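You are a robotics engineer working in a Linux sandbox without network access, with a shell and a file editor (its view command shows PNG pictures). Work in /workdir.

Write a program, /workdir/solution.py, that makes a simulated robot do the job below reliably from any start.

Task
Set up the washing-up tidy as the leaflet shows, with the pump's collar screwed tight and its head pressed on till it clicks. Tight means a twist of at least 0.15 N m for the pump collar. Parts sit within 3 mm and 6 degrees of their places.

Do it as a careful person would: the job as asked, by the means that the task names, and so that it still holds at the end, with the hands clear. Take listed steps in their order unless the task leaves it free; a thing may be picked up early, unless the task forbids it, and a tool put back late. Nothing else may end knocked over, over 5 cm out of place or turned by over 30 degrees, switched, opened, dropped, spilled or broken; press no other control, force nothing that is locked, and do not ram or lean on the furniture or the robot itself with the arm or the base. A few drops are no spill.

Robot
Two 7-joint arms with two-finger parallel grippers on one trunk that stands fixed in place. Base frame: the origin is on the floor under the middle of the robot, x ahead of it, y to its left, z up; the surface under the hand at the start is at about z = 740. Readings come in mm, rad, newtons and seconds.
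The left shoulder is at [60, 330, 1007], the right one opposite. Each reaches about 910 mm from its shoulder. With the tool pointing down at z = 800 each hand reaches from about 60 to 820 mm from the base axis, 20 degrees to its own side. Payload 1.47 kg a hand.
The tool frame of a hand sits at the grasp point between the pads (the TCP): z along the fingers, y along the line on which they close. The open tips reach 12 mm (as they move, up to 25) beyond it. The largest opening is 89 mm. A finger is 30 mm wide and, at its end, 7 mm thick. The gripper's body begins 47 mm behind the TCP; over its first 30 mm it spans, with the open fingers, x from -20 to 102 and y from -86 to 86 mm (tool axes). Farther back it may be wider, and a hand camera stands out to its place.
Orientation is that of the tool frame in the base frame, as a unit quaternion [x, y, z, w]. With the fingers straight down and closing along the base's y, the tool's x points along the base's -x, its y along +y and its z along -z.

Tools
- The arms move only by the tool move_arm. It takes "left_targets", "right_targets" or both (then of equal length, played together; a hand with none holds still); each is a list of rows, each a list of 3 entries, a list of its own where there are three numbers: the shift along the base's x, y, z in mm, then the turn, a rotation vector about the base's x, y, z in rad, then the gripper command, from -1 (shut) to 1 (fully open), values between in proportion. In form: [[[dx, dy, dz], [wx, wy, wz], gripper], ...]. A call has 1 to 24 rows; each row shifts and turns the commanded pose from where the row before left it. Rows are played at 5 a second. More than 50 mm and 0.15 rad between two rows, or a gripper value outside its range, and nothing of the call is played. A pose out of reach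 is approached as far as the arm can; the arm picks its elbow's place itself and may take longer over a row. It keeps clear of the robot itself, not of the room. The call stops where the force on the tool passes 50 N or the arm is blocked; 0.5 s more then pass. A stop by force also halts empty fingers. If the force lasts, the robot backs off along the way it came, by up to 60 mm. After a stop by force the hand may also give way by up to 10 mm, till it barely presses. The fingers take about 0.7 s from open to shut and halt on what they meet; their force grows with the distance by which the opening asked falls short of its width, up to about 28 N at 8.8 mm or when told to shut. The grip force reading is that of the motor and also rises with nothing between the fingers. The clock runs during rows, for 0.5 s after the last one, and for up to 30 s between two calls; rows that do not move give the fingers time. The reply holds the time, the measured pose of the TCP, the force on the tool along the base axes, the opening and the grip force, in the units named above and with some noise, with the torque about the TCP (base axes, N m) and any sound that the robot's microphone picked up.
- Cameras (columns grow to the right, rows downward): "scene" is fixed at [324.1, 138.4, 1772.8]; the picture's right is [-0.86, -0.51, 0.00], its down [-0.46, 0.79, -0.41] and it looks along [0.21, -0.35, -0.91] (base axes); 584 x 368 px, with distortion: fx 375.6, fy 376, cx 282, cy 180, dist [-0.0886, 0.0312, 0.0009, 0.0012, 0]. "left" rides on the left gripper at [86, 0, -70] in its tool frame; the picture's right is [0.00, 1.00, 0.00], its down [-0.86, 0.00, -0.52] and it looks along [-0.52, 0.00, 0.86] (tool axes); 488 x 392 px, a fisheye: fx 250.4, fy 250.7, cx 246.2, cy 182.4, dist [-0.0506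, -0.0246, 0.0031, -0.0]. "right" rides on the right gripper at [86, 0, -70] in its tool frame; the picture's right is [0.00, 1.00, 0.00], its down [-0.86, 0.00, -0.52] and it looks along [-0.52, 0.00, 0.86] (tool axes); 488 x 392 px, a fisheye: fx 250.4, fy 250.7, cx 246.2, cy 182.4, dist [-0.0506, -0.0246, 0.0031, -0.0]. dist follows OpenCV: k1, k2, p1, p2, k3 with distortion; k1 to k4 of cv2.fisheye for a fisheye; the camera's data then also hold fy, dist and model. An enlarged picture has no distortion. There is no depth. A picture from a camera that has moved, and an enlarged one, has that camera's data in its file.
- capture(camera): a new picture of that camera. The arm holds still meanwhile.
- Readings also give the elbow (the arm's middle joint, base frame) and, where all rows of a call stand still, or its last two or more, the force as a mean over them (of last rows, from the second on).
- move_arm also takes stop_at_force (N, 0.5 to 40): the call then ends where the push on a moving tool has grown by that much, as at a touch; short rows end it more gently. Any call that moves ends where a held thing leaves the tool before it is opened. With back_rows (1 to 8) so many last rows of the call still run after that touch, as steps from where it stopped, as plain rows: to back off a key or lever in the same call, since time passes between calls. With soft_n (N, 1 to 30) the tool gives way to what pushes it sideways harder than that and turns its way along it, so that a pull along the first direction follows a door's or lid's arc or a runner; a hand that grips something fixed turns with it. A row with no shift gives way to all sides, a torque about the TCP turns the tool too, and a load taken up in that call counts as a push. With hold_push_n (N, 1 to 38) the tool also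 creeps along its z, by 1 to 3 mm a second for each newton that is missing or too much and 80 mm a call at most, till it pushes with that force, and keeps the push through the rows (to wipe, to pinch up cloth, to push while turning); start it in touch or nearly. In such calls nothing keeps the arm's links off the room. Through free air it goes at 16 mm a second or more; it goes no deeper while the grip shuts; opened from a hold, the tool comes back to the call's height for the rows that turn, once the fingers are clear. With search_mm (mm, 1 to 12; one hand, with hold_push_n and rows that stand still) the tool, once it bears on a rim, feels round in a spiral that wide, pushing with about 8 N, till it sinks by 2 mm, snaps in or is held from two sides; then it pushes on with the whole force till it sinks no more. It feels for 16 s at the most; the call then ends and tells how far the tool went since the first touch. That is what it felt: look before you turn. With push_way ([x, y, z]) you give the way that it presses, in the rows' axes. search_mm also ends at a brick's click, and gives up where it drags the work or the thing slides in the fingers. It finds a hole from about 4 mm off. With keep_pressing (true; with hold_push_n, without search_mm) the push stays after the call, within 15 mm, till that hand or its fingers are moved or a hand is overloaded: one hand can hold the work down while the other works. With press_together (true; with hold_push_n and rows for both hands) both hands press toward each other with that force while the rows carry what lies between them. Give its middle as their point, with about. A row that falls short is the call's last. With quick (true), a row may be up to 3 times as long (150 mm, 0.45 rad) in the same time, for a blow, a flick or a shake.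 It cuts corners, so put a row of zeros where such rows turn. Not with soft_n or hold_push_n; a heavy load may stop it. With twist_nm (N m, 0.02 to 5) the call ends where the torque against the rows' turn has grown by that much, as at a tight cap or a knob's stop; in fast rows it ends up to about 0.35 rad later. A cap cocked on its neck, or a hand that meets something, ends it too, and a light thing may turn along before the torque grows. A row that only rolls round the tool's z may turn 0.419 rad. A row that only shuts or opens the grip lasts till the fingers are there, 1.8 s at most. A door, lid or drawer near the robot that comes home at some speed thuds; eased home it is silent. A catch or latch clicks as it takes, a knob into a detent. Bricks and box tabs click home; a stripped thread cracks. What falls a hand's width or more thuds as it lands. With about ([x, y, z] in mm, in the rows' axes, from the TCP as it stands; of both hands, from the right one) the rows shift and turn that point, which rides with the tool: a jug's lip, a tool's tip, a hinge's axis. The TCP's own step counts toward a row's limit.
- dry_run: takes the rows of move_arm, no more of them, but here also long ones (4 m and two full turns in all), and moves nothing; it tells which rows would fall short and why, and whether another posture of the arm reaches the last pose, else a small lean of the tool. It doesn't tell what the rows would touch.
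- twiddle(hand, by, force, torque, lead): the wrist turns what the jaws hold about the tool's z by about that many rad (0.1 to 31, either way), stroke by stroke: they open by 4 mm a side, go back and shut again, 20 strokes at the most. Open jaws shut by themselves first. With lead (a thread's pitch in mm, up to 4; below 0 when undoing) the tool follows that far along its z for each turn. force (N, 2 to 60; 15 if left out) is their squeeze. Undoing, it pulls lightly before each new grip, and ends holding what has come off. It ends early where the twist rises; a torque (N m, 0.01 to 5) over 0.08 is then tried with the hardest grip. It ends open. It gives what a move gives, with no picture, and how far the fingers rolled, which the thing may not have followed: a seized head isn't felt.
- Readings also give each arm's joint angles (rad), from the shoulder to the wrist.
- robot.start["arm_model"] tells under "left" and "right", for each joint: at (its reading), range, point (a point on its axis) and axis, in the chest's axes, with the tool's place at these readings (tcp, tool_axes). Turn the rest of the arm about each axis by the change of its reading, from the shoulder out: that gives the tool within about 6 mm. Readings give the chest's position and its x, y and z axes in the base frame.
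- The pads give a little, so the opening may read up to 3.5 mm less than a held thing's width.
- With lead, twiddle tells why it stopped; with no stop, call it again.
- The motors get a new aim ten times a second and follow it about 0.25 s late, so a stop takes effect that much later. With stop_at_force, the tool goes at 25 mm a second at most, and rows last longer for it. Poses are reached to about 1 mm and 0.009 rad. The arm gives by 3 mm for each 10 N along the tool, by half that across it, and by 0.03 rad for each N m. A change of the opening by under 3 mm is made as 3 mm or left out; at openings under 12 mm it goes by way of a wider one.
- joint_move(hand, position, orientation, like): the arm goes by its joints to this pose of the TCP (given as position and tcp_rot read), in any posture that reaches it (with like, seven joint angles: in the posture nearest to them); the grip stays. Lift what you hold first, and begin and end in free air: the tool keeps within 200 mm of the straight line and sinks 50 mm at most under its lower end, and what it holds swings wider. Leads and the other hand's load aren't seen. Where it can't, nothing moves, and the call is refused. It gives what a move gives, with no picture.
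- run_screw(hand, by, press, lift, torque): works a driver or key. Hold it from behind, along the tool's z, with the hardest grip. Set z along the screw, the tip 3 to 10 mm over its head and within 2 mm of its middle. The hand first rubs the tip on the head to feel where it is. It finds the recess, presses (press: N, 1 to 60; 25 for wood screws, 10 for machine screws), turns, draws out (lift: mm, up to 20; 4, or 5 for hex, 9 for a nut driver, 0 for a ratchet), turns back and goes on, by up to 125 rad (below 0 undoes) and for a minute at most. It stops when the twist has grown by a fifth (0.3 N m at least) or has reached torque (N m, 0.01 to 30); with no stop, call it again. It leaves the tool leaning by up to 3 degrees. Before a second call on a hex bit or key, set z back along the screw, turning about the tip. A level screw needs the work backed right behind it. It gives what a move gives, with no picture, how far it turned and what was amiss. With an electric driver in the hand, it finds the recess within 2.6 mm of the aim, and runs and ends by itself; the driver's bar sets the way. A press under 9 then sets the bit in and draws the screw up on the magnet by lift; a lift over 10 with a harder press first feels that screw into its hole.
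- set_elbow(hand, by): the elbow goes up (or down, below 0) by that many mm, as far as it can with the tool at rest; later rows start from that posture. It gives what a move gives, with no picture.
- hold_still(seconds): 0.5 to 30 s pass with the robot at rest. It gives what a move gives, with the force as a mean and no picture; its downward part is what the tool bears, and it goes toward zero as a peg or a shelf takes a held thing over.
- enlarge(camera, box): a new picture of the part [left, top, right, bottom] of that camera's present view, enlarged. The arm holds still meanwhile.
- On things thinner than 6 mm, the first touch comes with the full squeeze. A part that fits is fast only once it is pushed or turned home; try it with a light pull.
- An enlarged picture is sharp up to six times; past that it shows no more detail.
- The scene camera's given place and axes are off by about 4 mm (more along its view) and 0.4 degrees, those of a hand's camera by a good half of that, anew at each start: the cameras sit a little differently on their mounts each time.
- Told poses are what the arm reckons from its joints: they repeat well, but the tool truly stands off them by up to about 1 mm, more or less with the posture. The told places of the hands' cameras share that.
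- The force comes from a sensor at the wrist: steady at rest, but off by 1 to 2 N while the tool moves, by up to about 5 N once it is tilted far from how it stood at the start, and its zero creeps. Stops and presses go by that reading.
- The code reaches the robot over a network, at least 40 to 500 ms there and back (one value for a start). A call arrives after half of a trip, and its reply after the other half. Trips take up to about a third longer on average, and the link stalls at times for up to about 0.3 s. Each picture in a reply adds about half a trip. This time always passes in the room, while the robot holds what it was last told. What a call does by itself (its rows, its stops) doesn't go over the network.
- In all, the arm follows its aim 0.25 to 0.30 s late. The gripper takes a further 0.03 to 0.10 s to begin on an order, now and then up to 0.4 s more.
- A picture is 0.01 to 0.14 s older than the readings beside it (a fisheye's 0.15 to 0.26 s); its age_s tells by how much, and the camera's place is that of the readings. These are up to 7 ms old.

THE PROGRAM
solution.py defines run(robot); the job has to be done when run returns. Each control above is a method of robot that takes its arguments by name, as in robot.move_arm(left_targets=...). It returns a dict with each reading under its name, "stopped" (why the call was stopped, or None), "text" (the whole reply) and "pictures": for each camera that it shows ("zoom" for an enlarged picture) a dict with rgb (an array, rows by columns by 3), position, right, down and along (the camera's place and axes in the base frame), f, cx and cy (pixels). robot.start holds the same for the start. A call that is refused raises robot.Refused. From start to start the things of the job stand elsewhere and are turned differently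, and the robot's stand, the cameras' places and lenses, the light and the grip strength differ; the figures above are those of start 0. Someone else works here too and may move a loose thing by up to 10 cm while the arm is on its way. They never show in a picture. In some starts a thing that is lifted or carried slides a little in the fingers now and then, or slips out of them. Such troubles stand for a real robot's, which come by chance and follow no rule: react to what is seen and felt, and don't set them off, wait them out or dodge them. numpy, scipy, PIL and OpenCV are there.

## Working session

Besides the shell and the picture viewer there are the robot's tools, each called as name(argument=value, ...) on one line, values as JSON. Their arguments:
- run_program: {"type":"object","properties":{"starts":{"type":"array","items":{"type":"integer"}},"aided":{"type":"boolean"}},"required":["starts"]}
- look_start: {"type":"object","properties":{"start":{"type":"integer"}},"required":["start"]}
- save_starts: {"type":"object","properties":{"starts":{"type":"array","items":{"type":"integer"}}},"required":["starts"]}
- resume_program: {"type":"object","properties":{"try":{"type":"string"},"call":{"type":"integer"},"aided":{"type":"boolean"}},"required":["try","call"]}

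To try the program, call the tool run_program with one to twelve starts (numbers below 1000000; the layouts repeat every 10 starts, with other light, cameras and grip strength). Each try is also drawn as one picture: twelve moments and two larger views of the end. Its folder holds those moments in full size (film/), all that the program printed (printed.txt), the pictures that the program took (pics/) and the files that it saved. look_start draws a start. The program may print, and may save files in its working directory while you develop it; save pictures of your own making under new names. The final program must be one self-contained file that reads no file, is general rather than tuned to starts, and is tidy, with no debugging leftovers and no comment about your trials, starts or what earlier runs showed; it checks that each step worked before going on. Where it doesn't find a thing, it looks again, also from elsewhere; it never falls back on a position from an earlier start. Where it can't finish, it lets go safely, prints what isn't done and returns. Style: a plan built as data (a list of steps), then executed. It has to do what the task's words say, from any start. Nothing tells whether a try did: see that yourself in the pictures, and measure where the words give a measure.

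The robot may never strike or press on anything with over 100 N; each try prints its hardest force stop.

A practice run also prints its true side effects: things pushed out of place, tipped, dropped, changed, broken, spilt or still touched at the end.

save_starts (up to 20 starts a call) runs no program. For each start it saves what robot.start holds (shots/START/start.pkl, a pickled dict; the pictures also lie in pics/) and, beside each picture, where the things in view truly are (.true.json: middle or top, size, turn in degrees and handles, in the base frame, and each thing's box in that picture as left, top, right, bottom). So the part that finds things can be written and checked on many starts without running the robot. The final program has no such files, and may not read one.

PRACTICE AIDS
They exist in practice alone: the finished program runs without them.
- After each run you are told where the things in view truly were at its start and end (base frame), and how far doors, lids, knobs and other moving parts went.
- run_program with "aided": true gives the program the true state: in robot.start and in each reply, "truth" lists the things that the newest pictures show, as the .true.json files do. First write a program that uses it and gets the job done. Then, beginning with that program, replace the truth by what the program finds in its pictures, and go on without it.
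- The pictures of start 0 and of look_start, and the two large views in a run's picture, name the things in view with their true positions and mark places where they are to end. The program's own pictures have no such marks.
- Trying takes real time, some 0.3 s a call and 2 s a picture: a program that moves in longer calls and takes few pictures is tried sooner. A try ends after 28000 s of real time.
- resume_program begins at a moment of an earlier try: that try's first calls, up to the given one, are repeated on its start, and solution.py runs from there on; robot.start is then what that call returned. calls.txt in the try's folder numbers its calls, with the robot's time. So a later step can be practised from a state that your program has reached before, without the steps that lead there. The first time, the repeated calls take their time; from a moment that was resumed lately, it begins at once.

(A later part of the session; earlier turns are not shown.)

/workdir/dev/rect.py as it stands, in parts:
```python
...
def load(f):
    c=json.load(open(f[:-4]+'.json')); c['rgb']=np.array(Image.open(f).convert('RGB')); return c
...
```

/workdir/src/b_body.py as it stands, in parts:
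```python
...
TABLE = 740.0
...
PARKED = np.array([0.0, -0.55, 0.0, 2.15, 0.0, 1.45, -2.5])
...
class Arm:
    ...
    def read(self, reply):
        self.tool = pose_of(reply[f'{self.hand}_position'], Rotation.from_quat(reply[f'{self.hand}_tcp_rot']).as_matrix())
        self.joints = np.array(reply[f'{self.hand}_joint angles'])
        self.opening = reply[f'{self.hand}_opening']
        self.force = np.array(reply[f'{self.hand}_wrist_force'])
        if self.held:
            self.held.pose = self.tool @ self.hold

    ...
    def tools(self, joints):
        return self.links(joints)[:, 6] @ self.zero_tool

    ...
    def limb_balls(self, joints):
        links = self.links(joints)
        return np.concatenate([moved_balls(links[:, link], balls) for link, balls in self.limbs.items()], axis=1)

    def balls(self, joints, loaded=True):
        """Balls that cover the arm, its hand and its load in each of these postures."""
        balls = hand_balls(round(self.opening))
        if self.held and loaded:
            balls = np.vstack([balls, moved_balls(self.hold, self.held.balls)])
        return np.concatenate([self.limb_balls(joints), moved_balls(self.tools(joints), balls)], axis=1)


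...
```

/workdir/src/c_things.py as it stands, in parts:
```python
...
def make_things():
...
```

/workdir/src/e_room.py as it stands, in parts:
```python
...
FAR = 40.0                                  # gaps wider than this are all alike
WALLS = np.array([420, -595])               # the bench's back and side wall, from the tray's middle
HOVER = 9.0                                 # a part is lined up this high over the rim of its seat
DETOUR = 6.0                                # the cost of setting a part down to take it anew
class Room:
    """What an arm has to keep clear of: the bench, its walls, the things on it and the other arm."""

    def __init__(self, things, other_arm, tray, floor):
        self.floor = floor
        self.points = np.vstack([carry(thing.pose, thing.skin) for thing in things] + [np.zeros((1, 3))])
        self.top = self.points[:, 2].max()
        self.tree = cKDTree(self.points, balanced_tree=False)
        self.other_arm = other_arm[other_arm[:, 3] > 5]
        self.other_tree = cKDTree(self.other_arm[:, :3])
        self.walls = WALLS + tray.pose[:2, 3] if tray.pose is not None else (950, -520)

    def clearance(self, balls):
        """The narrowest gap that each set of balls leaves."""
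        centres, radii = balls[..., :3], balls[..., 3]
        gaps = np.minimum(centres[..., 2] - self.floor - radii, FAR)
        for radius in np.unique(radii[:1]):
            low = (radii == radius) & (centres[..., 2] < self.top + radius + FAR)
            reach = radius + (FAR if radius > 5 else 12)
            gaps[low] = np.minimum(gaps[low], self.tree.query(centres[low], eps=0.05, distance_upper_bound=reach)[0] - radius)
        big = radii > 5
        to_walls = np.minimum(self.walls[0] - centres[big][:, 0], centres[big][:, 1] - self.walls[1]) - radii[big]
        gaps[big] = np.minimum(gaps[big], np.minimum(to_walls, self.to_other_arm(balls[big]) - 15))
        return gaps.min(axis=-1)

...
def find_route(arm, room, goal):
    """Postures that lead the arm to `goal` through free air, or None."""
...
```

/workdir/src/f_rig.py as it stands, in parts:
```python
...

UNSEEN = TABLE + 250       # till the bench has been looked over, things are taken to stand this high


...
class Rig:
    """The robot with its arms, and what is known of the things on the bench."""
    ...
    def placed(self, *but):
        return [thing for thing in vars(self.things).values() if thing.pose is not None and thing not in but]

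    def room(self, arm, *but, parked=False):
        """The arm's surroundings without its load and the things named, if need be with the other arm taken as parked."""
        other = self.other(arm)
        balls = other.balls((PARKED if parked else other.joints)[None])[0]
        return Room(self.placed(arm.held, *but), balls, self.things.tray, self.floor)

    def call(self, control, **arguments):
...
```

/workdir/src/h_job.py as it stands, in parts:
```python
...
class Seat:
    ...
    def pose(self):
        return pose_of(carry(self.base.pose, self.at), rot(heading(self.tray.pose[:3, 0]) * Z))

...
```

```bash
cd /workdir; cat src/g_sight.py src/h_job.py dev/hooks.py dev/x1.py dev/x2.py dev/build.py dev/mont.py
```

```text
# ---------------------------------------------------------------- finding and measuring the things

SURE = 0.42         # the score from which a fit is believed


def corners(thing, margin, pose=None):
    """The corners of the box round a thing."""
    box = zip(thing.mesh.points.min(axis=0) - margin, thing.mesh.points.max(axis=0) + margin)
    return carry(thing.pose if pose is None else pose, list(itertools.product(*box)))


def landmarks(thing):
    return carry(thing.pose, thing.balls[5::10, :3])


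def two_views(rig, points, frame, but, worker=None):
    """Pictures of `frame` by both cameras, from different sides; a worker's camera stays where it is."""
    if worker is None:
        worker = min(rig.arms, key=lambda arm: length(arm.pivots[0] - points.mean(axis=0)))
        rig.watch(worker, points, but=but)
    rig.watch(rig.other(worker), points, [(worker.tool @ CAMERA)[:3, 3]], but)
    return [view for view in (rig.snap(rig.other(worker), frame), rig.snap(worker, frame)) if view]


def measure(rig, guesses, views):
    """Fits the guesses to the views; if all of them fit, the things take these poses."""
    others = [(thing.mesh, thing.pose) for thing in rig.placed(*(guess.thing for guess in guesses))]
    fit(guesses, views, others, WIDE + FINE)
    for guess in guesses: show(guess, views, others + [g.body for g in guesses if g is not guess])  # dev
    if min(guess.score for guess in guesses) < SURE:
        return False
    for guess in guesses:
        guess.thing.pose = guess.pose
    for arm in rig.arms:
        if arm.held:
            arm.hold = inv(arm.tool) @ arm.held.pose
    return True


def calibrate(rig):
    """Finds how the cameras sit on their mounts, from pictures of the tray from six sides."""
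    tray, views = rig.things.tray, []
    for _, arm in itertools.product(range(3), rig.arms):
        rig.park(rig.other(arm))
        if rig.watch(arm, landmarks(tray), [view.eye for view in views if view.arm is arm], [tray], (280, 340)):
            views.append(rig.snap(arm, corners(tray, 12)))
    guess, = fit([Guess(tray, tray.pose, LEVEL * [1, 1, 0.3, 1, 1, 1])], views, [], WIDE + FINE, True, 500)
    show(guess, views, [])  # dev
    for arm in rig.arms: log('   mount', np.round(twist_between(np.eye(4), arm.mount, np.zeros(3)) * [1, 1, 1, 57.3, 57.3, 57.3], 2))  # dev
    tray.pose = guess.pose


def survey(rig):
    for arm in rig.arms:
        rig.park(arm)
    seed_from_truth(rig)  # dev
    calibrate(rig)


def locate(rig, thing):
    views = two_views(rig, landmarks(thing), corners(thing, 15), [thing])
    if not measure(rig, [Guess(thing, thing.pose, LOOSE)], views):
        raise Setback(f'the {thing.name} is not where it was')


# ---------------------------------------------------------------- the job

@dataclass
class Seat:
    """Where a part belongs: at a point of another thing, upright and in line with the tray."""
    base: Thing
    at: tuple
    depth: float        # how far the part sinks in
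    tray: Thing
    from_above: float = 0.0     # how much it matters that the hand comes from above

    @property
    def pose(self):
        return pose_of(carry(self.base.pose, self.at), rot(heading(self.tray.pose[:3, 0]) * Z))

    def nearest(self, thing):
        """The seated pose that asks the least turn of the thing."""
        off = heading((inv(self.pose) @ thing.pose)[:3, 0])
        return self.pose @ turned((off if thing.sides == ROUND else off - wrapped(off, 2 * np.pi / thing.sides)) * Z)

    def miss(self, thing):
        """The shift and turn that would seat the thing."""
        return twist_between(thing.pose, self.nearest(thing), np.zeros(3))


def take_hold(rig, arm, thing, grip):
    """Brings the open fingers round the thing after a last look at it, and shuts them."""
    planned = thing.pose @ grip['tool']
    rig.open_to(arm, gap_for(grip['width']))
    rig.travel(arm, backed(planned, grip['stand_off']), planned)
    if not measure(rig, [Guess(thing, thing.pose, LOOSE)], two_views(rig, landmarks(thing), corners(thing, 15), [thing], arm)):
        raise Setback(f'the {thing.name} is not where it was')
    at = thing.pose @ grip['tool']
    rig.slide(arm, backed(at, grip['stand_off'] - 12))
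    if rig.slide(arm, at, 4, stop_at_force=5):
        rig.slide(arm, backed(arm.tool, 1.5))
    blocked = length((arm.tool - at)[:3, 3]) > 4.5
    if not blocked:
        arm.order = -1.0
        rig.play(arm, [(np.zeros(3), np.zeros(3))])
    log('   gripped', arm.opening, 'of', grip['width'], 'off', np.round(twist_between(at, arm.tool, np.zeros(3))[:3], 1), 'force', arm.force)  # dev
    if blocked or abs(arm.opening - grip['width'] + 1.5) > 4:
        let_go(rig, arm, grip)
        raise Setback(f'the fingers missed the {thing.name}')


def let_go(rig, arm, grip):
    rig.open_to(arm, gap_for(grip['width']))
    rig.slide(arm, backed(arm.tool, grip['stand_off']))


def pick_up(rig, thing, move):
    arm, thing.pose = move.arm, move.start
    take_hold(rig, arm, thing, move.grip)
    rise = rig.room(arm, thing).rise(thing, thing.pose)
    arm.held, arm.hold, arm.grip = thing, inv(arm.tool) @ thing.pose, move.grip
    if rig.slide(arm, shifted(arm.tool, rise * Z), 5, stop_at_force=12):
        raise Setback(f'the {thing.name} does not come free')
    if not measure(rig, [Guess(thing, thing.pose, LOOSE)], two_views(rig, landmarks(thing), corners(thing, 15), [thing], arm)):
        raise Setback(f'the {thing.name} is not seen in the fingers')


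def lower(rig, arm, at, height):
    """Lowers the tool to `at` till its load bears, and tells how far above `at` that was."""
    for above, step, force in ((height, 4, 6), (3, 3, 6), (-4, 1, 4)):
        if arm.tool[2, 3] > at[2, 3] + above and rig.slide(arm, shifted(at, above * Z), step, stop_at_force=force):
            break
        log('   lowered to', np.round(twist_between(at, arm.tool, np.zeros(3)) * [1, 1, 1, 57.3, 57.3, 57.3], 1), 'force', arm.force)  # dev
    log('   bears at', np.round(twist_between(at, arm.tool, np.zeros(3)) * [1, 1, 1, 57.3, 57.3, 57.3], 1), 'force', arm.force)  # dev
    return arm.tool[2, 3] - at[2, 3]


def seat_views(rig, thing, seat, worker):
    rim = carry(seat.pose, np.array(list(itertools.product((-25, 25), (-25, 25), (seat.depth - 15, seat.depth)))))
    return two_views(rig, np.vstack([landmarks(thing)[::2], rim[1::2] + 8 * Z]), np.vstack([corners(thing, 10), rim]), [thing], worker)


def line_up(rig, arm, seat):
    """Holds the load just over its seat, lined up by sight, and gives the tool's pose that seats it."""
    thing = arm.held
    for _ in range(4):
        guesses = [Guess(thing, thing.pose, LOOSE), Guess(seat.base, seat.base.pose, LEVEL)]
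        if not measure(rig, guesses, seat_views(rig, thing, seat, arm)):
            raise Setback(f'the {thing.name} is not seen over its seat')
        miss = seat.miss(thing)
        at = seat.nearest(thing) @ inv(arm.hold)
        log('   miss', np.round(miss * [1, 1, 1, 57.3, 57.3, 57.3], 1))  # dev
        rig.slide(arm, shifted(at, (seat.depth + HOVER) * Z), 5)
        if length(miss[:2]) < 3 and length(miss[3:]) < 3 * DEG:
            return at
    raise Setback(f'the {thing.name} does not stay in line')


def put_in(rig, thing, seat, move):
    arm, hover = move.arm, (seat.depth + HOVER) * Z
    at = move.end @ inv(arm.hold)
    rig.travel(arm, shifted(at, hover + 15 * Z), at)
    rig.slide(arm, shifted(at, hover))
    at = line_up(rig, arm, seat)
    short = lower(rig, arm, at, seat.depth + 2.5)
    probe(rig, arm, thing, at)  # dev
    let_go(rig, arm, move.grip)
    guesses = [Guess(thing, thing.pose, LOOSE), Guess(seat.base, seat.base.pose, LEVEL)]
    measure(rig, guesses, seat_views(rig, thing, seat, arm))
    log('   seated miss', np.round(seat.miss(thing) * [1, 1, 1, 57.3, 57.3, 57.3], 1))  # dev


def set_down(rig, thing, move):
    arm = move.arm
    at = move.end @ inv(arm.hold)
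    rig.travel(arm, shifted(at, 25 * Z), at)
    lower(rig, arm, at, 10)
    let_go(rig, arm, move.grip)


def next_move(rig, thing, seat):
    move = plan_move({arm: rig.room(arm, thing, parked=True) for arm in rig.arms}, thing, seat, rig.things.board)
    if move is None:
        raise Setback(f'there is no way to move the {thing.name}')
    log('  move', thing.name, describe(move))  # dev
    return move


def fit_part(rig, thing, seat):
    while True:
        pick_up(rig, thing, next_move(rig, thing, seat))
        move = next_move(rig, thing, seat)
        if move.final:
            return put_in(rig, thing, seat, move)
        set_down(rig, thing, move)


# ======================================================== development only
import pickle, time, re, os, traceback
from PIL import Image
np.set_printoptions(suppress=True, linewidth=200, precision=2)
SHOWN, TRUTH, VIEWS = [], {}, []
def log(*a): print(*a, flush=True)
def sounds(reply): return [l for l in reply['text'].split('\n') if 'sound' in l]
def describe(m):
    a, b = m.start @ m.grip['tool'], m.end @ m.grip['tool']
    f = lambda t: 'tilt %.0f az %.0f cam %.0f' % (angle_between(t[:3, 2], -Z) / DEG, heading(t[:3, 2]) / DEG, heading(t[:3, 0]) / DEG)
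    return '%s cost %.1f w %.0f flaw %.1f final %s | %s -> %s at %s up %s' % (m.arm.hand, m.cost, m.grip['width'], m.grip['flaw'], m.final, f(a), f(b), np.round(m.end[:3, 3]), np.round(m.end[:3, 2], 1))
def overlay(v, mesh, pose, others):
    im = np.clip(v.rgb * 1.3, 0, 255).astype('u1').copy()
    for u in v.project(carry(pose, v.outline(mesh, pose, 300, others)[0]))[0]:
        cv2.circle(im, (int(round(u[0])), int(round(u[1]))), 1, (255, 0, 255), -1)
    up = -v.pose[2, :2]
    k = int(round(np.arctan2(up[0], up[1]) / (np.pi / 2))) % 4
    return np.ascontiguousarray(np.rot90(im, -k))
def show(g, views, others):
    n = len(SHOWN); SHOWN.append(g)
    e = Rotation.from_matrix(g.pose[:3, :3])
    log('   [%d] %s at %s tilt %.1f yaw %.1f score %.2f %s share %s moved %.1f' % (n, g.thing.name, np.round(g.pose[:3, 3], 1), angle_between(g.pose[:3, 2], Z) / DEG, heading(g.pose[:3, 0]) / DEG, g.score, g.scores, g.shares,
        length(g.middle - g.thing.middle) if g.thing.pose is not None else -1))
    if views:
        os.makedirs('fits', exist_ok=True)
        Image.fromarray(np.hstack([cv2.resize(overlay(v, *g.body, others), (488, 488)) for v in views[:6]])).save('fits/%03d.jpg' % n, quality=88)
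NAMES = {'tidy tray': 'tray', 'tidy parts board': 'board', 'sponge cradle': 'cradle', 'brush dish': 'dish', 'palm brush': 'brush', 'square flask': 'flask', 'pump barrel': 'barrel', 'pump collar': 'collar', 'pump head': 'head', 'cloth rail': 'rail'}
def seed_from_truth(rig):
    for t in rig.robot.start['truth']:
        if t['name'] in NAMES:
            th = getattr(rig.things, NAMES[t['name']]); R = rot(t['yaw'] * DEG * Z)
            th.pose = pose_of(np.array(t['centre']) - R @ th.mesh.middle, R)
    rig.things.leaflet.pose = pose_of((746, -310, 740), rot(-88 * DEG * Z))
def dump(rig):
    log('STATE', {k: np.round(t.pose[:3].ravel(), 4).tolist() for k, t in vars(rig.things).items() if t.pose is not None})
    log('MOUNTS', [np.round(a.mount[:3].ravel(), 5).tolist() for a in rig.arms])

class Counted:
    def __init__(s, robot): s.r, s.n, s.start, s.Refused = robot, 0, robot.start, robot.Refused
    def __getattr__(s, name):
        f = getattr(s.r, name)
        def g(**k):
            s.n += 1
            return f(**k)
        return g
def checkpoint(rig, k):
    st = {'poses': {n: t.pose for n, t in vars(rig.things).items()}, 'mounts': [a.mount for a in rig.arms], 'orders': [a.order for a in rig.arms], 'call': rig.robot.n, 'step': k,
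          'start': {n: v for n, v in rig.robot.start.items() if n != 'pictures'}, 'lens': {a.hand: {**a.lens, 'rgb': np.zeros(a.lens['rgb'].shape[:2] + (0,))} for a in rig.arms}}
    pickle.dump(st, open('state%d.pkl' % k, 'wb')); log('  checkpoint', k, 'call', rig.robot.n)
RESUME = None
def resumed(robot):
    now = robot.start; robot.start = {**RESUME['start'], 'pictures': RESUME['lens']}; robot.n = RESUME['call']
    rig = Rig(robot, make_things())
    for n, p in RESUME['poses'].items(): getattr(rig.things, n).pose = p
    for a, m, o in zip(rig.arms, RESUME['mounts'], RESUME['orders']): a.mount, a.order = m, o
    rig.floor = TABLE; rig.call('hold_still', seconds=0.5)
    return rig
def brief(r,h): log(' | '.join(l for l in r['text'].split('\n') if not re.match(r'(%s|chest|%s_(joint|elbow|tcp))'%('left' if h=='right' else 'right',h),l)))
def probe(rig,arm,thing,at):
    if thing is rig.things.head:
        for f in (8,16,24,32):
            rig.slide(arm,shifted(arm.tool,-11*Z),0.5,stop_at_force=f); brief(rig.reply,arm.hand); log(np.round(arm.tool[:3,3]-at[:3,3],1))
    if thing is rig.things.rail:
        rig.slide(arm,shifted(arm.tool,-11*Z),0.5,stop_at_force=8); brief(rig.reply,arm.hand); log(np.round(arm.tool[:3,3]-at[:3,3],1))
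def run(robot):
    rig=resumed(Counted(robot)); t=rig.things
    fit_part(rig,t.head,Seat(t.barrel,(0,0,126),13,t.tray,4))
    checkpoint(rig,8)
    fit_part(rig,t.rail,Seat(t.tray,(35,37,4),20,t.tray))
    log(rig.robot.enlarge(camera='left',box=[100,50,400,350])['truth'])
def patch(centre, half):
    return np.array([(centre[0] + a * half, centre[1] + b * half, TABLE + 20) for a, b in itertools.product((-1, 0, 1), repeat=2)])
def run(robot):
    rig=Rig(robot,make_things()); D=[]; T={}
    V0=View.__init__
    def init(s,p,a,b): V0(s,p,a,b); s.pic=p; s.allballs=b
    View.__init__=init
    def keep(tag,v):
        if v is not None: D.append(dict(tag=tag,hand=v.arm.hand,pic=v.pic,balls=v.allballs.astype('f4'))); log(tag,v.arm.hand,np.round(v.eye),v.f,v.arm.joints,rig.reply['t'])
        return v
    for arm in rig.arms: rig.park(arm)
    for arm in rig.arms:
        c=(640,0.35*arm.pivots[0,1])
        rig.watch(arm,patch(c,100),distances=(520,600),steepness=0.9); keep('wide',rig.snap(arm,patch(c,330))); rig.park(arm)
    for t in robot.start['truth']: T[t['name']]=t
    c=T.get('tidy tray',T['tidy parts board'])['centre']
    rig.things.tray.pose=pose_of([c[0],c[1],750],rot(-90*DEG*Z))
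    eyes={}
    for rnd in range(2):
        for dy,dx in ((-280,-70),(-280,220),(0,220),(0,-70),(290,-70),(290,220)):
            p=np.add(c[:2],(dx,dy)); arm=min(rig.arms,key=lambda a: abs(a.pivots[0,1]-p[1]))
            if rnd and dy==0: arm=rig.other(arm)
            if np.abs(rig.other(arm).tool[1,3]-p[1])<330: rig.park(rig.other(arm))
            if rig.watch(arm,patch(p,80),eyes.get((dx,dy),[]),[rig.things.tray],(400,470),0.95):
                v=keep('tile%d'%rnd,rig.snap(arm,patch(p,165)))
                if v: eyes[dx,dy]=[v.eye]
    pickle.dump((D,T),open('data.pkl','wb'))
import sys, glob, re, pickle
final = '--final' in sys.argv
text = ''.join(open(f).read() for f in sorted(glob.glob('/workdir/src/*.py')))
if final:
    text = ''.join(l for l in text.splitlines(True) if not l.rstrip().endswith('# dev'))
else:
    text += open('/workdir/dev/hooks.py').read()
    for f in sys.argv[1:]:
        if f.endswith('.pkl'):
            text += 'RESUME = pickle.loads(%r)\n' % open(f, 'rb').read(); print('resume at call', pickle.load(open(f, 'rb'))['call'])
        else: text += open(f).read()
open('/workdir/solution.py', 'w').write(text)
compile(text, 'solution.py', 'exec'); print(len(text.splitlines()), 'lines')
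import sys, numpy as np
from PIL import Image, ImageDraw
# usage: mont.py out cols scale files...
out,cols,scale=sys.argv[1],int(sys.argv[2]),float(sys.argv[3])
ims=[Image.open(f).convert('RGB') for f in sys.argv[4:]]
ims=[i.resize((int(i.width*scale),int(i.height*scale)),Image.LANCZOS) for i in ims]
w=max(i.width for i in ims);h=max(i.height for i in ims)
M=Image.new('RGB',(cols*w,((len(ims)+cols-1)//cols)*h))
for k,i in enumerate(ims):
    ImageDraw.Draw(i).text((2,2),sys.argv[4+k].split('/')[-1][:-4],fill=(255,255,0))
    M.paste(i,(k%cols*w,k//cols*h))
M.save(out)
```

View /workdir/start0/pics/000_scene.png

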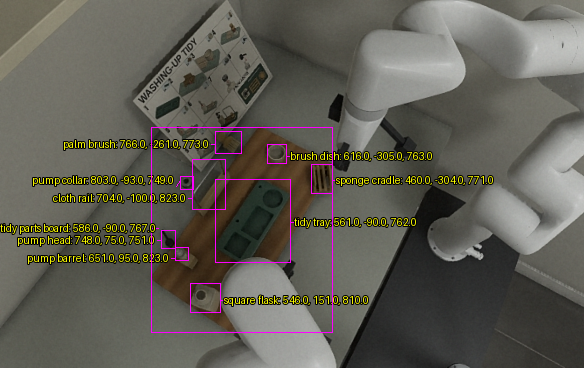

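```bash
cd /workdir; mkdir -p old; mv t?.py mounts.pkl old/; cat > dev/load.py <<'E'
import sys, glob, os
text = ''.join(open(f).read() for f in sorted(glob.glob('/workdir/src/*.py'))) + open('/workdir/dev/hooks.py').read()
open('/tmp/_sol.py','w').write(text)
exec(compile(text, '/tmp/_sol.py', 'exec'))
class FakeRobot:
    Refused = RuntimeError
    def __init__(s, n): s.start = pickle.load(open(f'/workdir/shots/{n}/start.pkl', 'rb'))
E
cat > /tmp/t.py <<'E'
exec(open('/workdir/dev/load.py').read())
for n in range(20):
    rig=Rig(FakeRobot(n),make_things())
    for arm in rig.arms:
        b=arm.balls(arm.joints[None])[0]; p=arm.balls(PARKED[None])[0]
        i=np.argmin(b[:,2]-b[:,3])
        print(n,arm.hand,arm.joints,'tool',arm.tool[:3,3],'low',b[i],'ymin',(b[:,1]-b[:,3]).min().round(),'gap',rig.room(arm).clearance(b[None]),rig.room(arm).clearance(p[None]), 'sh',arm.pivots[0].round())
E
python3 /tmp/t.py
```

```text
0 left [ 1.05 -0.35 -0.36  1.97 -0.12  1.5  -2.42] tool [ 374.7  114.5 1103.3] low [   7.67  300.16 1006.9    75.  ] ymin 26.0 gap [-58.1] [-58.1] sh [  60.  330. 1007.]
0 right [ 1.34 -0.67 -0.72  2.02 -0.42  1.65 -2.43] tool [ 394.1 -242.2 1112.2] low [   1.56 -316.6  1006.9    75.  ] ymin -591.0 gap [-70.81] [-58.1] sh [  60. -330. 1007.]
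1 left [ 0.69 -0.25 -0.24  2.03 -0.06  1.35 -2.67] tool [ 433.1  163.4 1058.7] low [  21.58  284.02 1006.9    75.  ] ymin 74.0 gap [-58.1] [-58.1] sh [  60.  330. 1007.]
1 right [ 1.1  -0.57 -0.43  2.08 -0.23  1.59 -2.41] tool [ 348.3 -179.  1114. ] low [   6.45 -302.84 1006.9    75.  ] ymin -553.0 gap [-58.1] [-58.1] sh [  60. -330. 1007.]
2 left [ 0.57 -0.14  0.13  1.82  0.02  1.46 -2.44] tool [ 389.4   45.  1098.6] low [  27.56  279.4  1007.     75.  ] ymin -44.0 gap [-58.] [-58.] sh [  60.  330. 1007.]
2 right [-1.13 -0.69  0.87  2.2   0.51  1.45  2.68] tool [ 424.9 -323.5 1034.4] low [ 114.39 -304.57 1007.     75.  ] ymin -413.0 gap [-58.] [-58.] sh [  60. -330. 1007.]
3 left [ 1.06 -0.46 -0.39  2.04 -0.17  1.54 -2.43] tool [ 362.2  149.4 1109. ] low [   7.45  300.83 1006.9    75.  ] ymin 60.0 gap [-58.1] [-58.1] sh [  60.  330. 1007.]
3 right [ 1.44 -0.51 -0.85  2.1  -0.38  1.41 -2.42] tool [ 422.8 -189.1 1048.9] low [   0.67 -321.94 1006.9    75.  ] ymin -557.0 gap [-58.1] [-58.1] sh [  60. -330. 1007.]
4 left [ 0.67 -0.31 -0.25  2.02 -0.08  1.43 -2.7 ] tool [ 422.3  188.8 1081.7] low [  22.63  283.08 1006.9    75.  ] ymin 100.0 gap [-58.1] [-58.1] sh [  60.  330. 1007.]
4 right [ 1.04 -0.43 -0.37  2.07 -0.15  1.47 -2.43] tool [ 367.1 -137.  1089. ] low [   8.46 -299.37 1006.9    75.  ] ymin -516.0 gap [-58.1] [-58.1] sh [  60. -330. 1007.]
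5 left [ 0.89 -0.3  -0.22  1.93 -0.07  1.51 -2.46] tool [ 377.4  105.6 1110.6] low [  13.55  292.24 1007.     75.  ] ymin 17.0 gap [-58.] [-58.] sh [  60.  330. 1007.]
5 right [ 1.11 -0.55 -0.43  2.09 -0.22  1.56 -2.41] tool [ 351.6 -172.  1108.1] low [   6.41 -303.11 1007.     75.  ] ymin -549.0 gap [-58.] [-58.] sh [  60. -330. 1007.]
6 left [ 1.46 -0.83 -0.74  2.05 -0.53  1.74 -2.34] tool [ 382.1  260.8 1110.5] low [   0.26  323.43 1007.     75.  ] ymin 171.0 gap [-58.] [-58.] sh [  60.  330. 1007.]
6 right [ 0.63 -0.11 -0.11  2.03 -0.02  1.22 -2.62] tool [ 448.6 -114.5 1013.9] low [  24.7  -281.41 1007.     75.  ] ymin -441.0 gap [-58.] [-58.] sh [  60. -330. 1007.]
7 left [ 0.93 -0.18 -0.41  1.97 -0.07  1.34 -2.6 ] tool [ 443.4  133.5 1055.2] low [  11.89  293.99 1007.1    75.  ] ymin 45.0 gap [-57.9] [-57.9] sh [  60.  330. 1007.]
7 right [ 1.4  -0.55 -0.85  2.2  -0.41  1.35 -2.42] tool [ 416.6 -200.2 1023.3] low [   1.04 -319.57 1007.1    75.  ] ymin -569.0 gap [-57.9] [-57.9] sh [  60. -330. 1007.]
8 left [ 0.01  0.15 -0.59  1.73  0.09  1.28  2.55] tool [ 504.9  591.6 1019.9] low [  59.19  270.13 1007.1    75.  ] ymin 195.0 gap [-57.9] [-57.9] sh [  60.  330. 1007.]
8 right [ 1.32 -0.7  -0.78  2.23 -0.47  1.47 -2.41] tool [ 395.7 -240.1 1040.9] low [   1.96 -314.78 1007.1    75.  ] ymin -602.0 gap [-82.07] [-57.9] sh [  60. -330. 1007.]
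9 left [-0.99 -0.26  0.12  1.9   0.03  1.49  2.27] tool [ 327.3  628.4 1107.8] low [ 109.87  297.12 1007.     75.  ] ymin 193.0 gap [-58.] [-58.] sh [  60.  330. 1007.]
9 right [ 1.43 -0.46 -0.89  2.19 -0.37  1.28 -2.43] tool [ 426.2 -179.2 1008.8] low [   0.61 -321.54 1007.     75.  ] ymin -547.0 gap [-58.] [-58.] sh [  60. -330. 1007.]
10 left [-1.33 -0.35  0.65  2.01  0.21  1.42  2.4 ] tool [ 400.9  539.1 1072.4] low [ 118.04  315.64 1006.9    75.  ] ymin 157.0 gap [-58.1] [-58.1] sh [  60.  330. 1007.]
10 right [ 1.37 -0.61 -0.75  2.02 -0.4   1.59 -2.44] tool [ 405.3 -222.8 1101.2] low [   1.21 -318.25 1006.9    75.  ] ymin -577.0 gap [-58.1] [-58.1] sh [  60. -330. 1007.]
11 left [ 1.26 -0.25 -0.81  2.02 -0.18  1.3  -2.62] tool [ 461.4  177.  1033.8] low [   2.61  311.87 1007.     75.  ] ymin 88.0 gap [-58.] [-58.] sh [  60.  330. 1007.]
11 right [ 1.05 -0.41 -0.38  2.08 -0.15  1.45 -2.42] tool [ 368.7 -132.  1083.1] low [   7.92 -300.15 1007.     75.  ] ymin -513.0 gap [-58.] [-58.] sh [  60. -330. 1007.]
12 left [ 0.5  -0.01  0.07  1.93  0.    1.23 -2.57] tool [ 456.7   72.  1012. ] low [  31.11  277.47 1007.     75.  ] ymin -17.0 gap [-58.] [-58.] sh [  60.  330. 1007.]
12 right [ 1.27 -0.77 -0.73  2.22 -0.48  1.55 -2.43] tool [ 383.6 -259.7 1059.7] low [   2.98 -312.34 1007.     75.  ] ymin -613.0 gap [-93.13] [-58.] sh [  60. -330. 1007.]
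13 left [ 0.64 -0.39 -0.26  2.06 -0.1   1.46 -2.73] tool [ 408.3  217.3 1090.5] low [  24.06  282.05 1007.     75.  ] ymin 128.0 gap [-58.] [-58.] sh [  60.  330. 1007.]
13 right [ 1.42 -0.48 -0.87  2.16 -0.37  1.33 -2.43] tool [ 424.5 -184.  1023. ] low [   0.89 -321.01 1007.     75.  ] ymin -551.0 gap [-58.] [-58.] sh [  60. -330. 1007.]
14 left [ 1.29 -0.52 -0.79  2.23 -0.37  1.32 -2.46] tool [ 414.3  205.8 1017.3] low [   2.14  313.56 1007.     75.  ] ymin 117.0 gap [-58.] [-58.] sh [  60.  330. 1007.]
14 right [ 1.36 -0.64 -0.8   2.19 -0.45  1.44 -2.41] tool [ 405.8 -222.8 1041.6] low [   1.48 -317.43 1007.     75.  ] ymin -588.0 gap [-68.3] [-58.] sh [  60. -330. 1007.]
15 left [ 0.69 -0.31 -0.07  1.99 -0.02  1.46 -2.52] tool [ 376.2  110.5 1097.4] low [  21.74  283.9  1007.1    75.  ] ymin 22.0 gap [-57.9] [-57.9] sh [  60.  330. 1007.]
15 right [ 1.4  -0.57 -0.81  2.12 -0.41  1.45 -2.42] tool [ 415.3 -205.1 1054.8] low [   1.02 -319.48 1007.1    75.  ] ymin -570.0 gap [-57.9] [-57.9] sh [  60. -330. 1007.]
16 left [ 1.42 -0.82 -0.79  2.18 -0.55  1.61 -2.34] tool [ 387.8  252.5 1066.2] low [   0.54  321.33 1006.9    75.  ] ymin 163.0 gap [-58.1] [-58.1] sh [  60.  330. 1007.]
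16 right [ 0.81 -0.15 -0.3   2.02 -0.04  1.26 -2.62] tool [ 445.3 -125.4 1027. ] low [  16.61 -288.36 1006.9    75.  ] ymin -454.0 gap [-58.1] [-58.1] sh [  60. -330. 1007.]
17 left [ 1.06 -0.46 -0.39  2.02 -0.17  1.55 -2.43] tool [ 361.6  150.6 1114.6] low [   7.51  300.82 1006.9    75.  ] ymin 62.0 gap [-58.1] [-58.1] sh [  60.  330. 1007.]
17 right [ 1.33 -0.69 -0.75  2.13 -0.45  1.55 -2.42] tool [ 396.  -239.1 1075.2] low [   1.83 -315.71 1006.9    75.  ] ymin -596.0 gap [-75.85] [-58.1] sh [  60. -330. 1007.]
18 left [ 0.88 -0.29 -0.22  1.99 -0.06  1.44 -2.46] tool [ 378.5   99.4 1086.7] low [  13.43  292.11 1006.9    75.  ] ymin 11.0 gap [-58.1] [-58.1] sh [  60.  330. 1007.]
18 right [ 1.24 -0.81 -0.7   2.22 -0.48  1.6  -2.44] tool [ 373.1 -273.5 1069.3] low [   3.22 -310.48 1006.9    75.  ] ymin -621.0 gap [-100.68] [-58.1] sh [  60. -330. 1007.]
19 left [-0.51 -0.28 -0.28  2.04 -0.08  1.37  2.37] tool [ 326.8  628.5 1063.4] low [  89.23  277.6  1006.9    75.  ] ymin 203.0 gap [-58.1] [-58.1] sh [  60.  330. 1007.]
19 right [ 0.82 -0.31 -0.17  2.02 -0.05  1.43 -2.48] tool [ 377.4 -104.4 1082.7] low [  16.08 -289.34 1006.9    75.  ] ymin -477.0 gap [-58.1] [-58.1] sh [  60. -330. 1007.]
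```

```bash
cd /workdir; python3 - <<'E'
import re
p='src/e_room.py'; s=open(p).read()
s=s.replace("""WALLS = np.array([420, -595])               # the bench's back and side wall, from the tray's middle
""","""BENCH_FRONT = 270.0                         # nothing stands nearer to the robot than this
""")
s=s.replace("""    def __init__(self, things, other_arm, tray, floor):
        self.floor = floor
""","""    def __init__(self, things, other_arm, floor, walls):
        self.floor, self.walls = floor, walls
""")
s=s.replace("""        self.walls = WALLS + tray.pose[:2, 3] if tray.pose is not None else (950, -520)
""","")
s=s.replace("gaps = np.minimum(centres[..., 2] - self.floor - radii, FAR)","gaps = np.minimum(centres[..., 2] - np.where(centres[..., 0] > BENCH_FRONT, self.floor, TABLE) - radii, FAR)")
open(p,'w').write(s)
p='src/f_rig.py'; s=open(p).read()
s=s.replace("""UNSEEN = TABLE + 250       # till the bench has been looked over, things are taken to stand this high
""","""UNSEEN = TABLE + 235                # till the bench has been looked over, things are taken to stand this high
WALLS = np.array([420, -595])       # the bench's back and side wall, from the tray's middle
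""")
s=s.replace("""        return Room(self.placed(arm.held, *but), balls, self.things.tray, self.floor)
""","""        return Room(self.placed(arm.held, *but), balls, self.floor, self.walls(arm))

    def walls(self, arm):
        \"\"\"Where the walls are; till the tray shows that, the arm goes no farther out than it has to.\"\"\"
        if self.things.tray.pose is not None:
            return WALLS + self.things.tray.pose[:2, 3]
        limbs = arm.limb_balls(arm.joints[None])[0]
        return 950, min(-520, (limbs[:, 1] - limbs[:, 3]).min() - FAR)
""")
open(p,'w').write(s)
E
cat > /tmp/t.py <<'E'
exec(open('/workdir/dev/load.py').read())
for n in range(20):
    rig=Rig(FakeRobot(n),make_things())
    out=[]
    for arm in rig.arms:
        r=find_route(arm, rig.room(arm), np.append(PARKED[:6], np.clip(arm.joints[6], -2.5, 2.5)))
        out.append(None if r is None else len(r))
        if r: arm.joints=r[-1]
    print(n,out)
print(arm.tools(arm.joints[None])[0])
E
python3 /tmp/t.py
```

```text
0 [1, 1]
1 [1, 1]
2 [1, 1]
3 [1, 1]
4 [1, 1]
5 [1, 1]
6 [1, 1]
7 [1, 1]
8 [1, 1]
9 [1, 1]
10 [1, 1]
11 [1, 1]
12 [1, 1]
13 [1, 1]
14 [1, 1]
15 [1, 1]
16 [1, 1]
17 [1, 1]
18 [1, 1]
19 [1, 1]
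[[  -0.78    0.62    0.09  394.66]
 [   0.62    0.79    0.   -329.9 ]
 [  -0.07    0.06   -1.   1112.75]
 [   0.      0.      0.      1.  ]]
```

```bash
cd /workdir; python3 dev/build.py dev/x2.py
```

```text
1304 lines
```

run_program(starts=[0,4], aided=true)

```text
start 0: the program ran to its end; ended at 62 s after 46 calls; force stops 0; side effects: none; picture: runs/014_start0/film.png
truly, at the start (base frame, mm): sponge cradle middle [460.0, -304.0, 771.0], turned 124.0 degrees; brush dish middle [616.0, -305.0, 763.0], turned -90.0 degrees; palm brush middle [766.0, -261.0, 773.0], turned -93.0 degrees; square flask middle [546.0, 151.0, 810.0], turned -166.0 degrees; pump barrel middle [651.0, 95.0, 823.0], turned -90.0 degrees; cloth rail middle [704.0, -100.0, 823.0], turned -90.0 degrees; pump collar middle [803.0, -93.0, 749.0], turned -58.0 degrees; pump head middle [748.0, 75.0, 751.0], turned -24.0 degrees; tidy tray middle [561.0, -90.0, 762.0], turned -90.0 degrees; tidy parts board middle [586.0, -90.0, 767.0], turned -90.0 degrees
truly, at the end (base frame, mm): sponge cradle middle [460.0, -304.0, 771.0], turned 124.0 degrees; brush dish middle [616.0, -305.0, 763.0], turned -90.0 degrees; palm brush middle [766.0, -261.0, 773.0], turned -93.0 degrees; square flask middle [546.0, 151.0, 810.0], turned -166.0 degrees; pump barrel middle [651.0, 95.0, 823.0], turned -90.0 degrees; cloth rail middle [704.0, -100.0, 823.0], turned -90.0 degrees; pump collar middle [803.0, -93.0, 749.0], turned -58.0 degrees; pump head middle [748.0, 75.0, 751.0], turned -24.0 degrees; tidy leaflet middle [883.0, -353.0, 873.0], turned -90.0 degrees
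wide left [ 349.  115. 1191.] 168.9 [ 0.4  -0.52 -0.02  2.19  0.12  1.07 -2.08] 7.1
wide right [ 350. -117. 1191.] 237.5 [ 0.56 -0.26  0.01  1.87 -0.12  1.35 -2.56] 12.4
tile0 right [ 321. -278. 1177.] 355.7 [ 0.04 -0.55 -0.02  2.15 -0.01  1.45 -2.49] 16.4
tile0 right [ 684. -273. 1137.] 481.5 [-0.04  0.41 -0.05  1.31  0.18  1.2  -1.74] 20.7
tile0 right [ 655.  -39. 1135.] 341.4 [ 0.3   0.59 -0.01  1.03  0.16  1.29 -1.74] 24.5
tile0 right [ 492.  -35. 1156.] 302.9 [ 0.36  0.36  0.02  1.27  0.21  1.7  -1.95] 27.4
tile0 left [ 364.  148. 1136.] 334.8 [ 0.36 -0.22  0.    1.99  0.01  1.38 -2.39] 33.1
tile0 left [ 655.  148. 1136.] 341.5 [ 0.12  0.48 -0.    1.2   0.19  1.27 -1.93] 36.6
tile1 right [ 715. -369. 1092.] 355.3 [-0.06  0.53 -0.01  1.08 -0.01  1.76 -0.07] 42.1
tile1 right [ 782. -507. 1136.] 298.5 [-0.19  0.62 -0.01  0.99  0.14  1.29  0.6 ] 45.4
tile1 left [ 781.  173. 1150.] 506.0 [ 0.18  0.41  0.01  1.43  0.62  0.87 -0.  ] 50.1
tile1 left [ 284. -175. 1092.] 324.3 [ 1.04  0.27  0.03  1.5  -0.24  1.35 -1.63] 54.5
tile1 left [ 715.  200. 1092.] 357.3 [0.2  0.59 0.01 0.97 0.04 1.8  0.22] 59.1
tile1 left [ 781.  463. 1149.] 393.9 [-0.2   0.65  0.02  0.88  0.35  1.42  0.66] 62.1

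start 4: the program ran to its end; ended at 73 s after 48 calls; force stops 0; side effects: none; picture: runs/014_start4/film.png
truly, at the start (base frame, mm): sponge cradle middle [538.0, -250.0, 771.0], turned -18.0 degrees; brush dish middle [773.0, 35.0, 753.0], turned 82.0 degrees; palm brush middle [645.0, -180.0, 786.0], turned -32.0 degrees; square flask middle [575.0, 270.0, 810.0], turned -65.0 degrees; pump barrel middle [651.0, 195.0, 823.0], turned -90.0 degrees; cloth rail middle [704.0, 0.0, 823.0], turned -90.0 degrees; pump collar middle [736.0, 138.0, 754.0], turned -104.0 degrees; pump head middle [657.0, 104.0, 761.0], turned -4.0 degrees; tidy tray middle [561.0, 10.0, 762.0], turned -90.0 degrees; tidy parts board middle [586.0, 10.0, 767.0], turned -90.0 degrees
truly, at the end (base frame, mm): sponge cradle middle [538.0, -250.0, 771.0], turned -18.0 degrees; brush dish middle [773.0, 35.0, 753.0], turned 82.0 degrees; palm brush middle [645.0, -180.0, 786.0], turned -32.0 degrees; square flask middle [575.0, 270.0, 810.0], turned -65.0 degrees; pump barrel middle [651.0, 195.0, 823.0], turned -90.0 degrees; cloth rail middle [704.0, 0.0, 823.0], turned -90.0 degrees; pump collar middle [736.0, 138.0, 754.0], turned -104.0 degrees; pump head middle [657.0, 104.0, 761.0], turned -4.0 degrees
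wide left [ 349.  115. 1191.] 169.2 [ 0.4  -0.52 -0.02  2.19  0.13  1.08 -2.09] 6.8
wide right [ 349. -118. 1191.] 237.5 [ 0.55 -0.26  0.01  1.87 -0.12  1.34 -2.57] 12.4
tile0 right [ 319. -279. 1176.] 335.9 [ 0.04 -0.55 -0.03  2.15 -0.01  1.45 -2.49] 16.6
tile0 right [ 683. -174. 1137.] 480.7 [ 0.06  0.41  0.05  1.31  0.09  1.17 -1.55] 21.3
tile0 left [ 644.   10. 1135.] 461.4 [ 0.34  0.34  0.01  1.55  0.31  0.83 -1.45] 27.9
tile0 left [ 492.  -46. 1156.] 492.7 [ 0.46  0.07  0.08  1.7   0.2   1.25 -1.08] 32.0
tile0 left [ 544.  174. 1135.] 331.3 [ 0.26 -0.08 -0.1   1.86  0.01  1.35 -1.01] 35.3
tile0 left [ 741.  260. 1156.] 312.8 [-0.02  0.33 -0.    1.47  0.2   0.99 -0.91] 39.4
tile1 right [ 696. -185. 1092.] 322.7 [ 0.2   0.52  0.02  1.09 -0.05  1.76 -0.18] 43.8
tile1 right [ 780. -407. 1136.] 299.9 [-0.02  0.55 -0.03  1.11  0.12  1.23  0.76] 48.5
tile1 right [ 780. -254. 1150.] 397.9 [0.11 0.61 0.06 0.96 0.25 1.27 0.98] 54.4
tile1 right [ 332.  168. 1092.] 297.0 [ 0.93  0.28  0.07  1.48 -0.24  1.44 -1.31] 60.6
tile1 left [ 490.  523. 1092.] 353.7 [-0.33 -0.08 -0.    1.91  0.21  1.39  1.2 ] 67.9
tile1 left [ 679.  543. 1150.] 461.7 [-0.3   0.28  0.02  1.45  0.31  1.13  0.88] 72.0
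```

```bash
cd /workdir; ls runs/014_start0 runs/014_start0/pics | head -50; python3 dev/mont.py /tmp/m.png 5 0.78 runs/014_start0/pics/*zoom*.png
```

```text
runs/014_start0:
calls.txt
data.pkl
film
film.png
pics
printed.txt
solution.py

runs/014_start0/pics:
000_left.json
000_left.png
000_right.json
000_right.png
000_scene.json
000_scene.png
006_zoom.json
006_zoom.png
011_zoom.json
011_zoom.png
015_zoom.json
015_zoom.png
018_zoom.json
018_zoom.png
022_zoom.json
022_zoom.png
025_zoom.json
025_zoom.png
030_zoom.json
030_zoom.png
034_zoom.json
034_zoom.png
038_zoom.json
038_zoom.png
041_zoom.json
041_zoom.png
045_zoom.json
045_zoom.png
049_zoom.json
049_zoom.png
052_zoom.json
052_zoom.png
056_zoom.json
056_zoom.png
```

View /tmp/m.png

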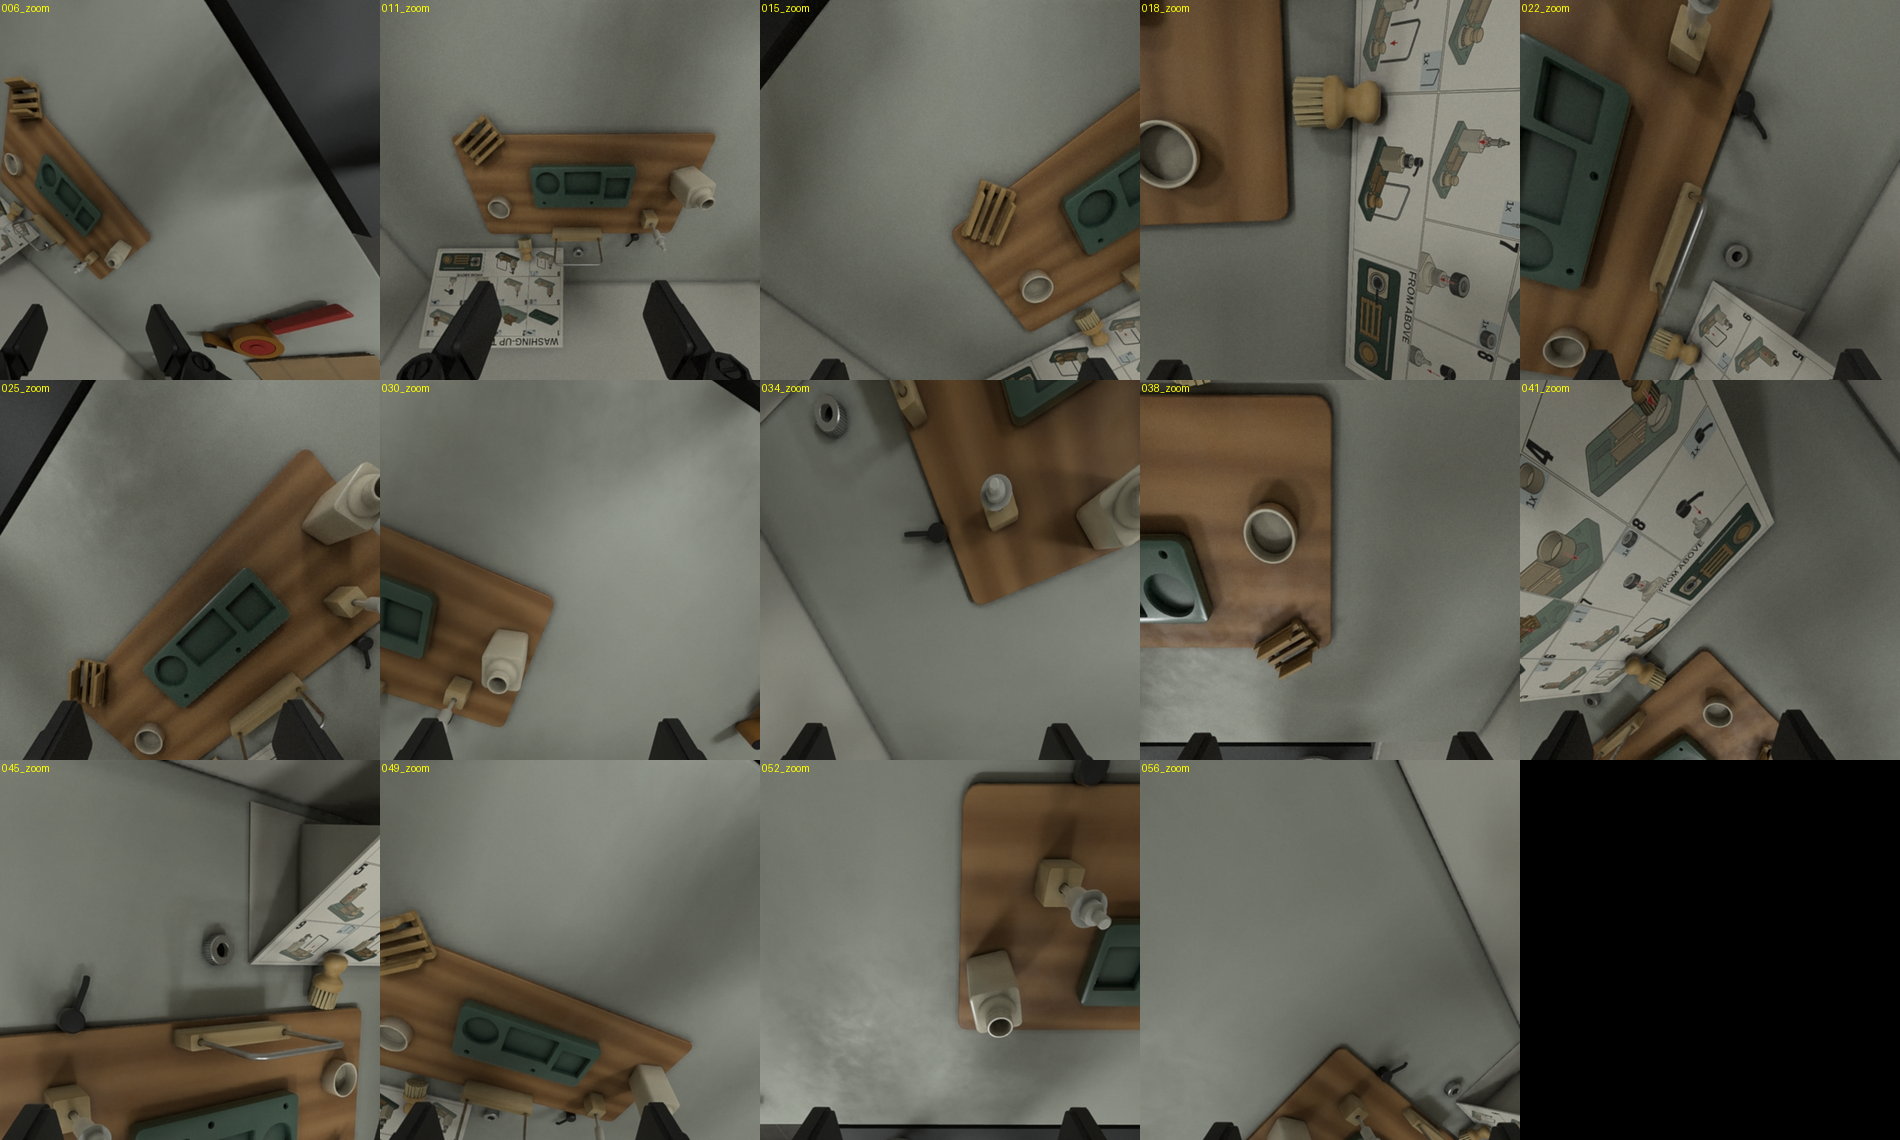

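```bash
cd /workdir; sed -i 's/; log(tag,v.arm.hand.*$//' dev/x2.py; python3 dev/build.py dev/x2.py
```

```text
1304 lines
```

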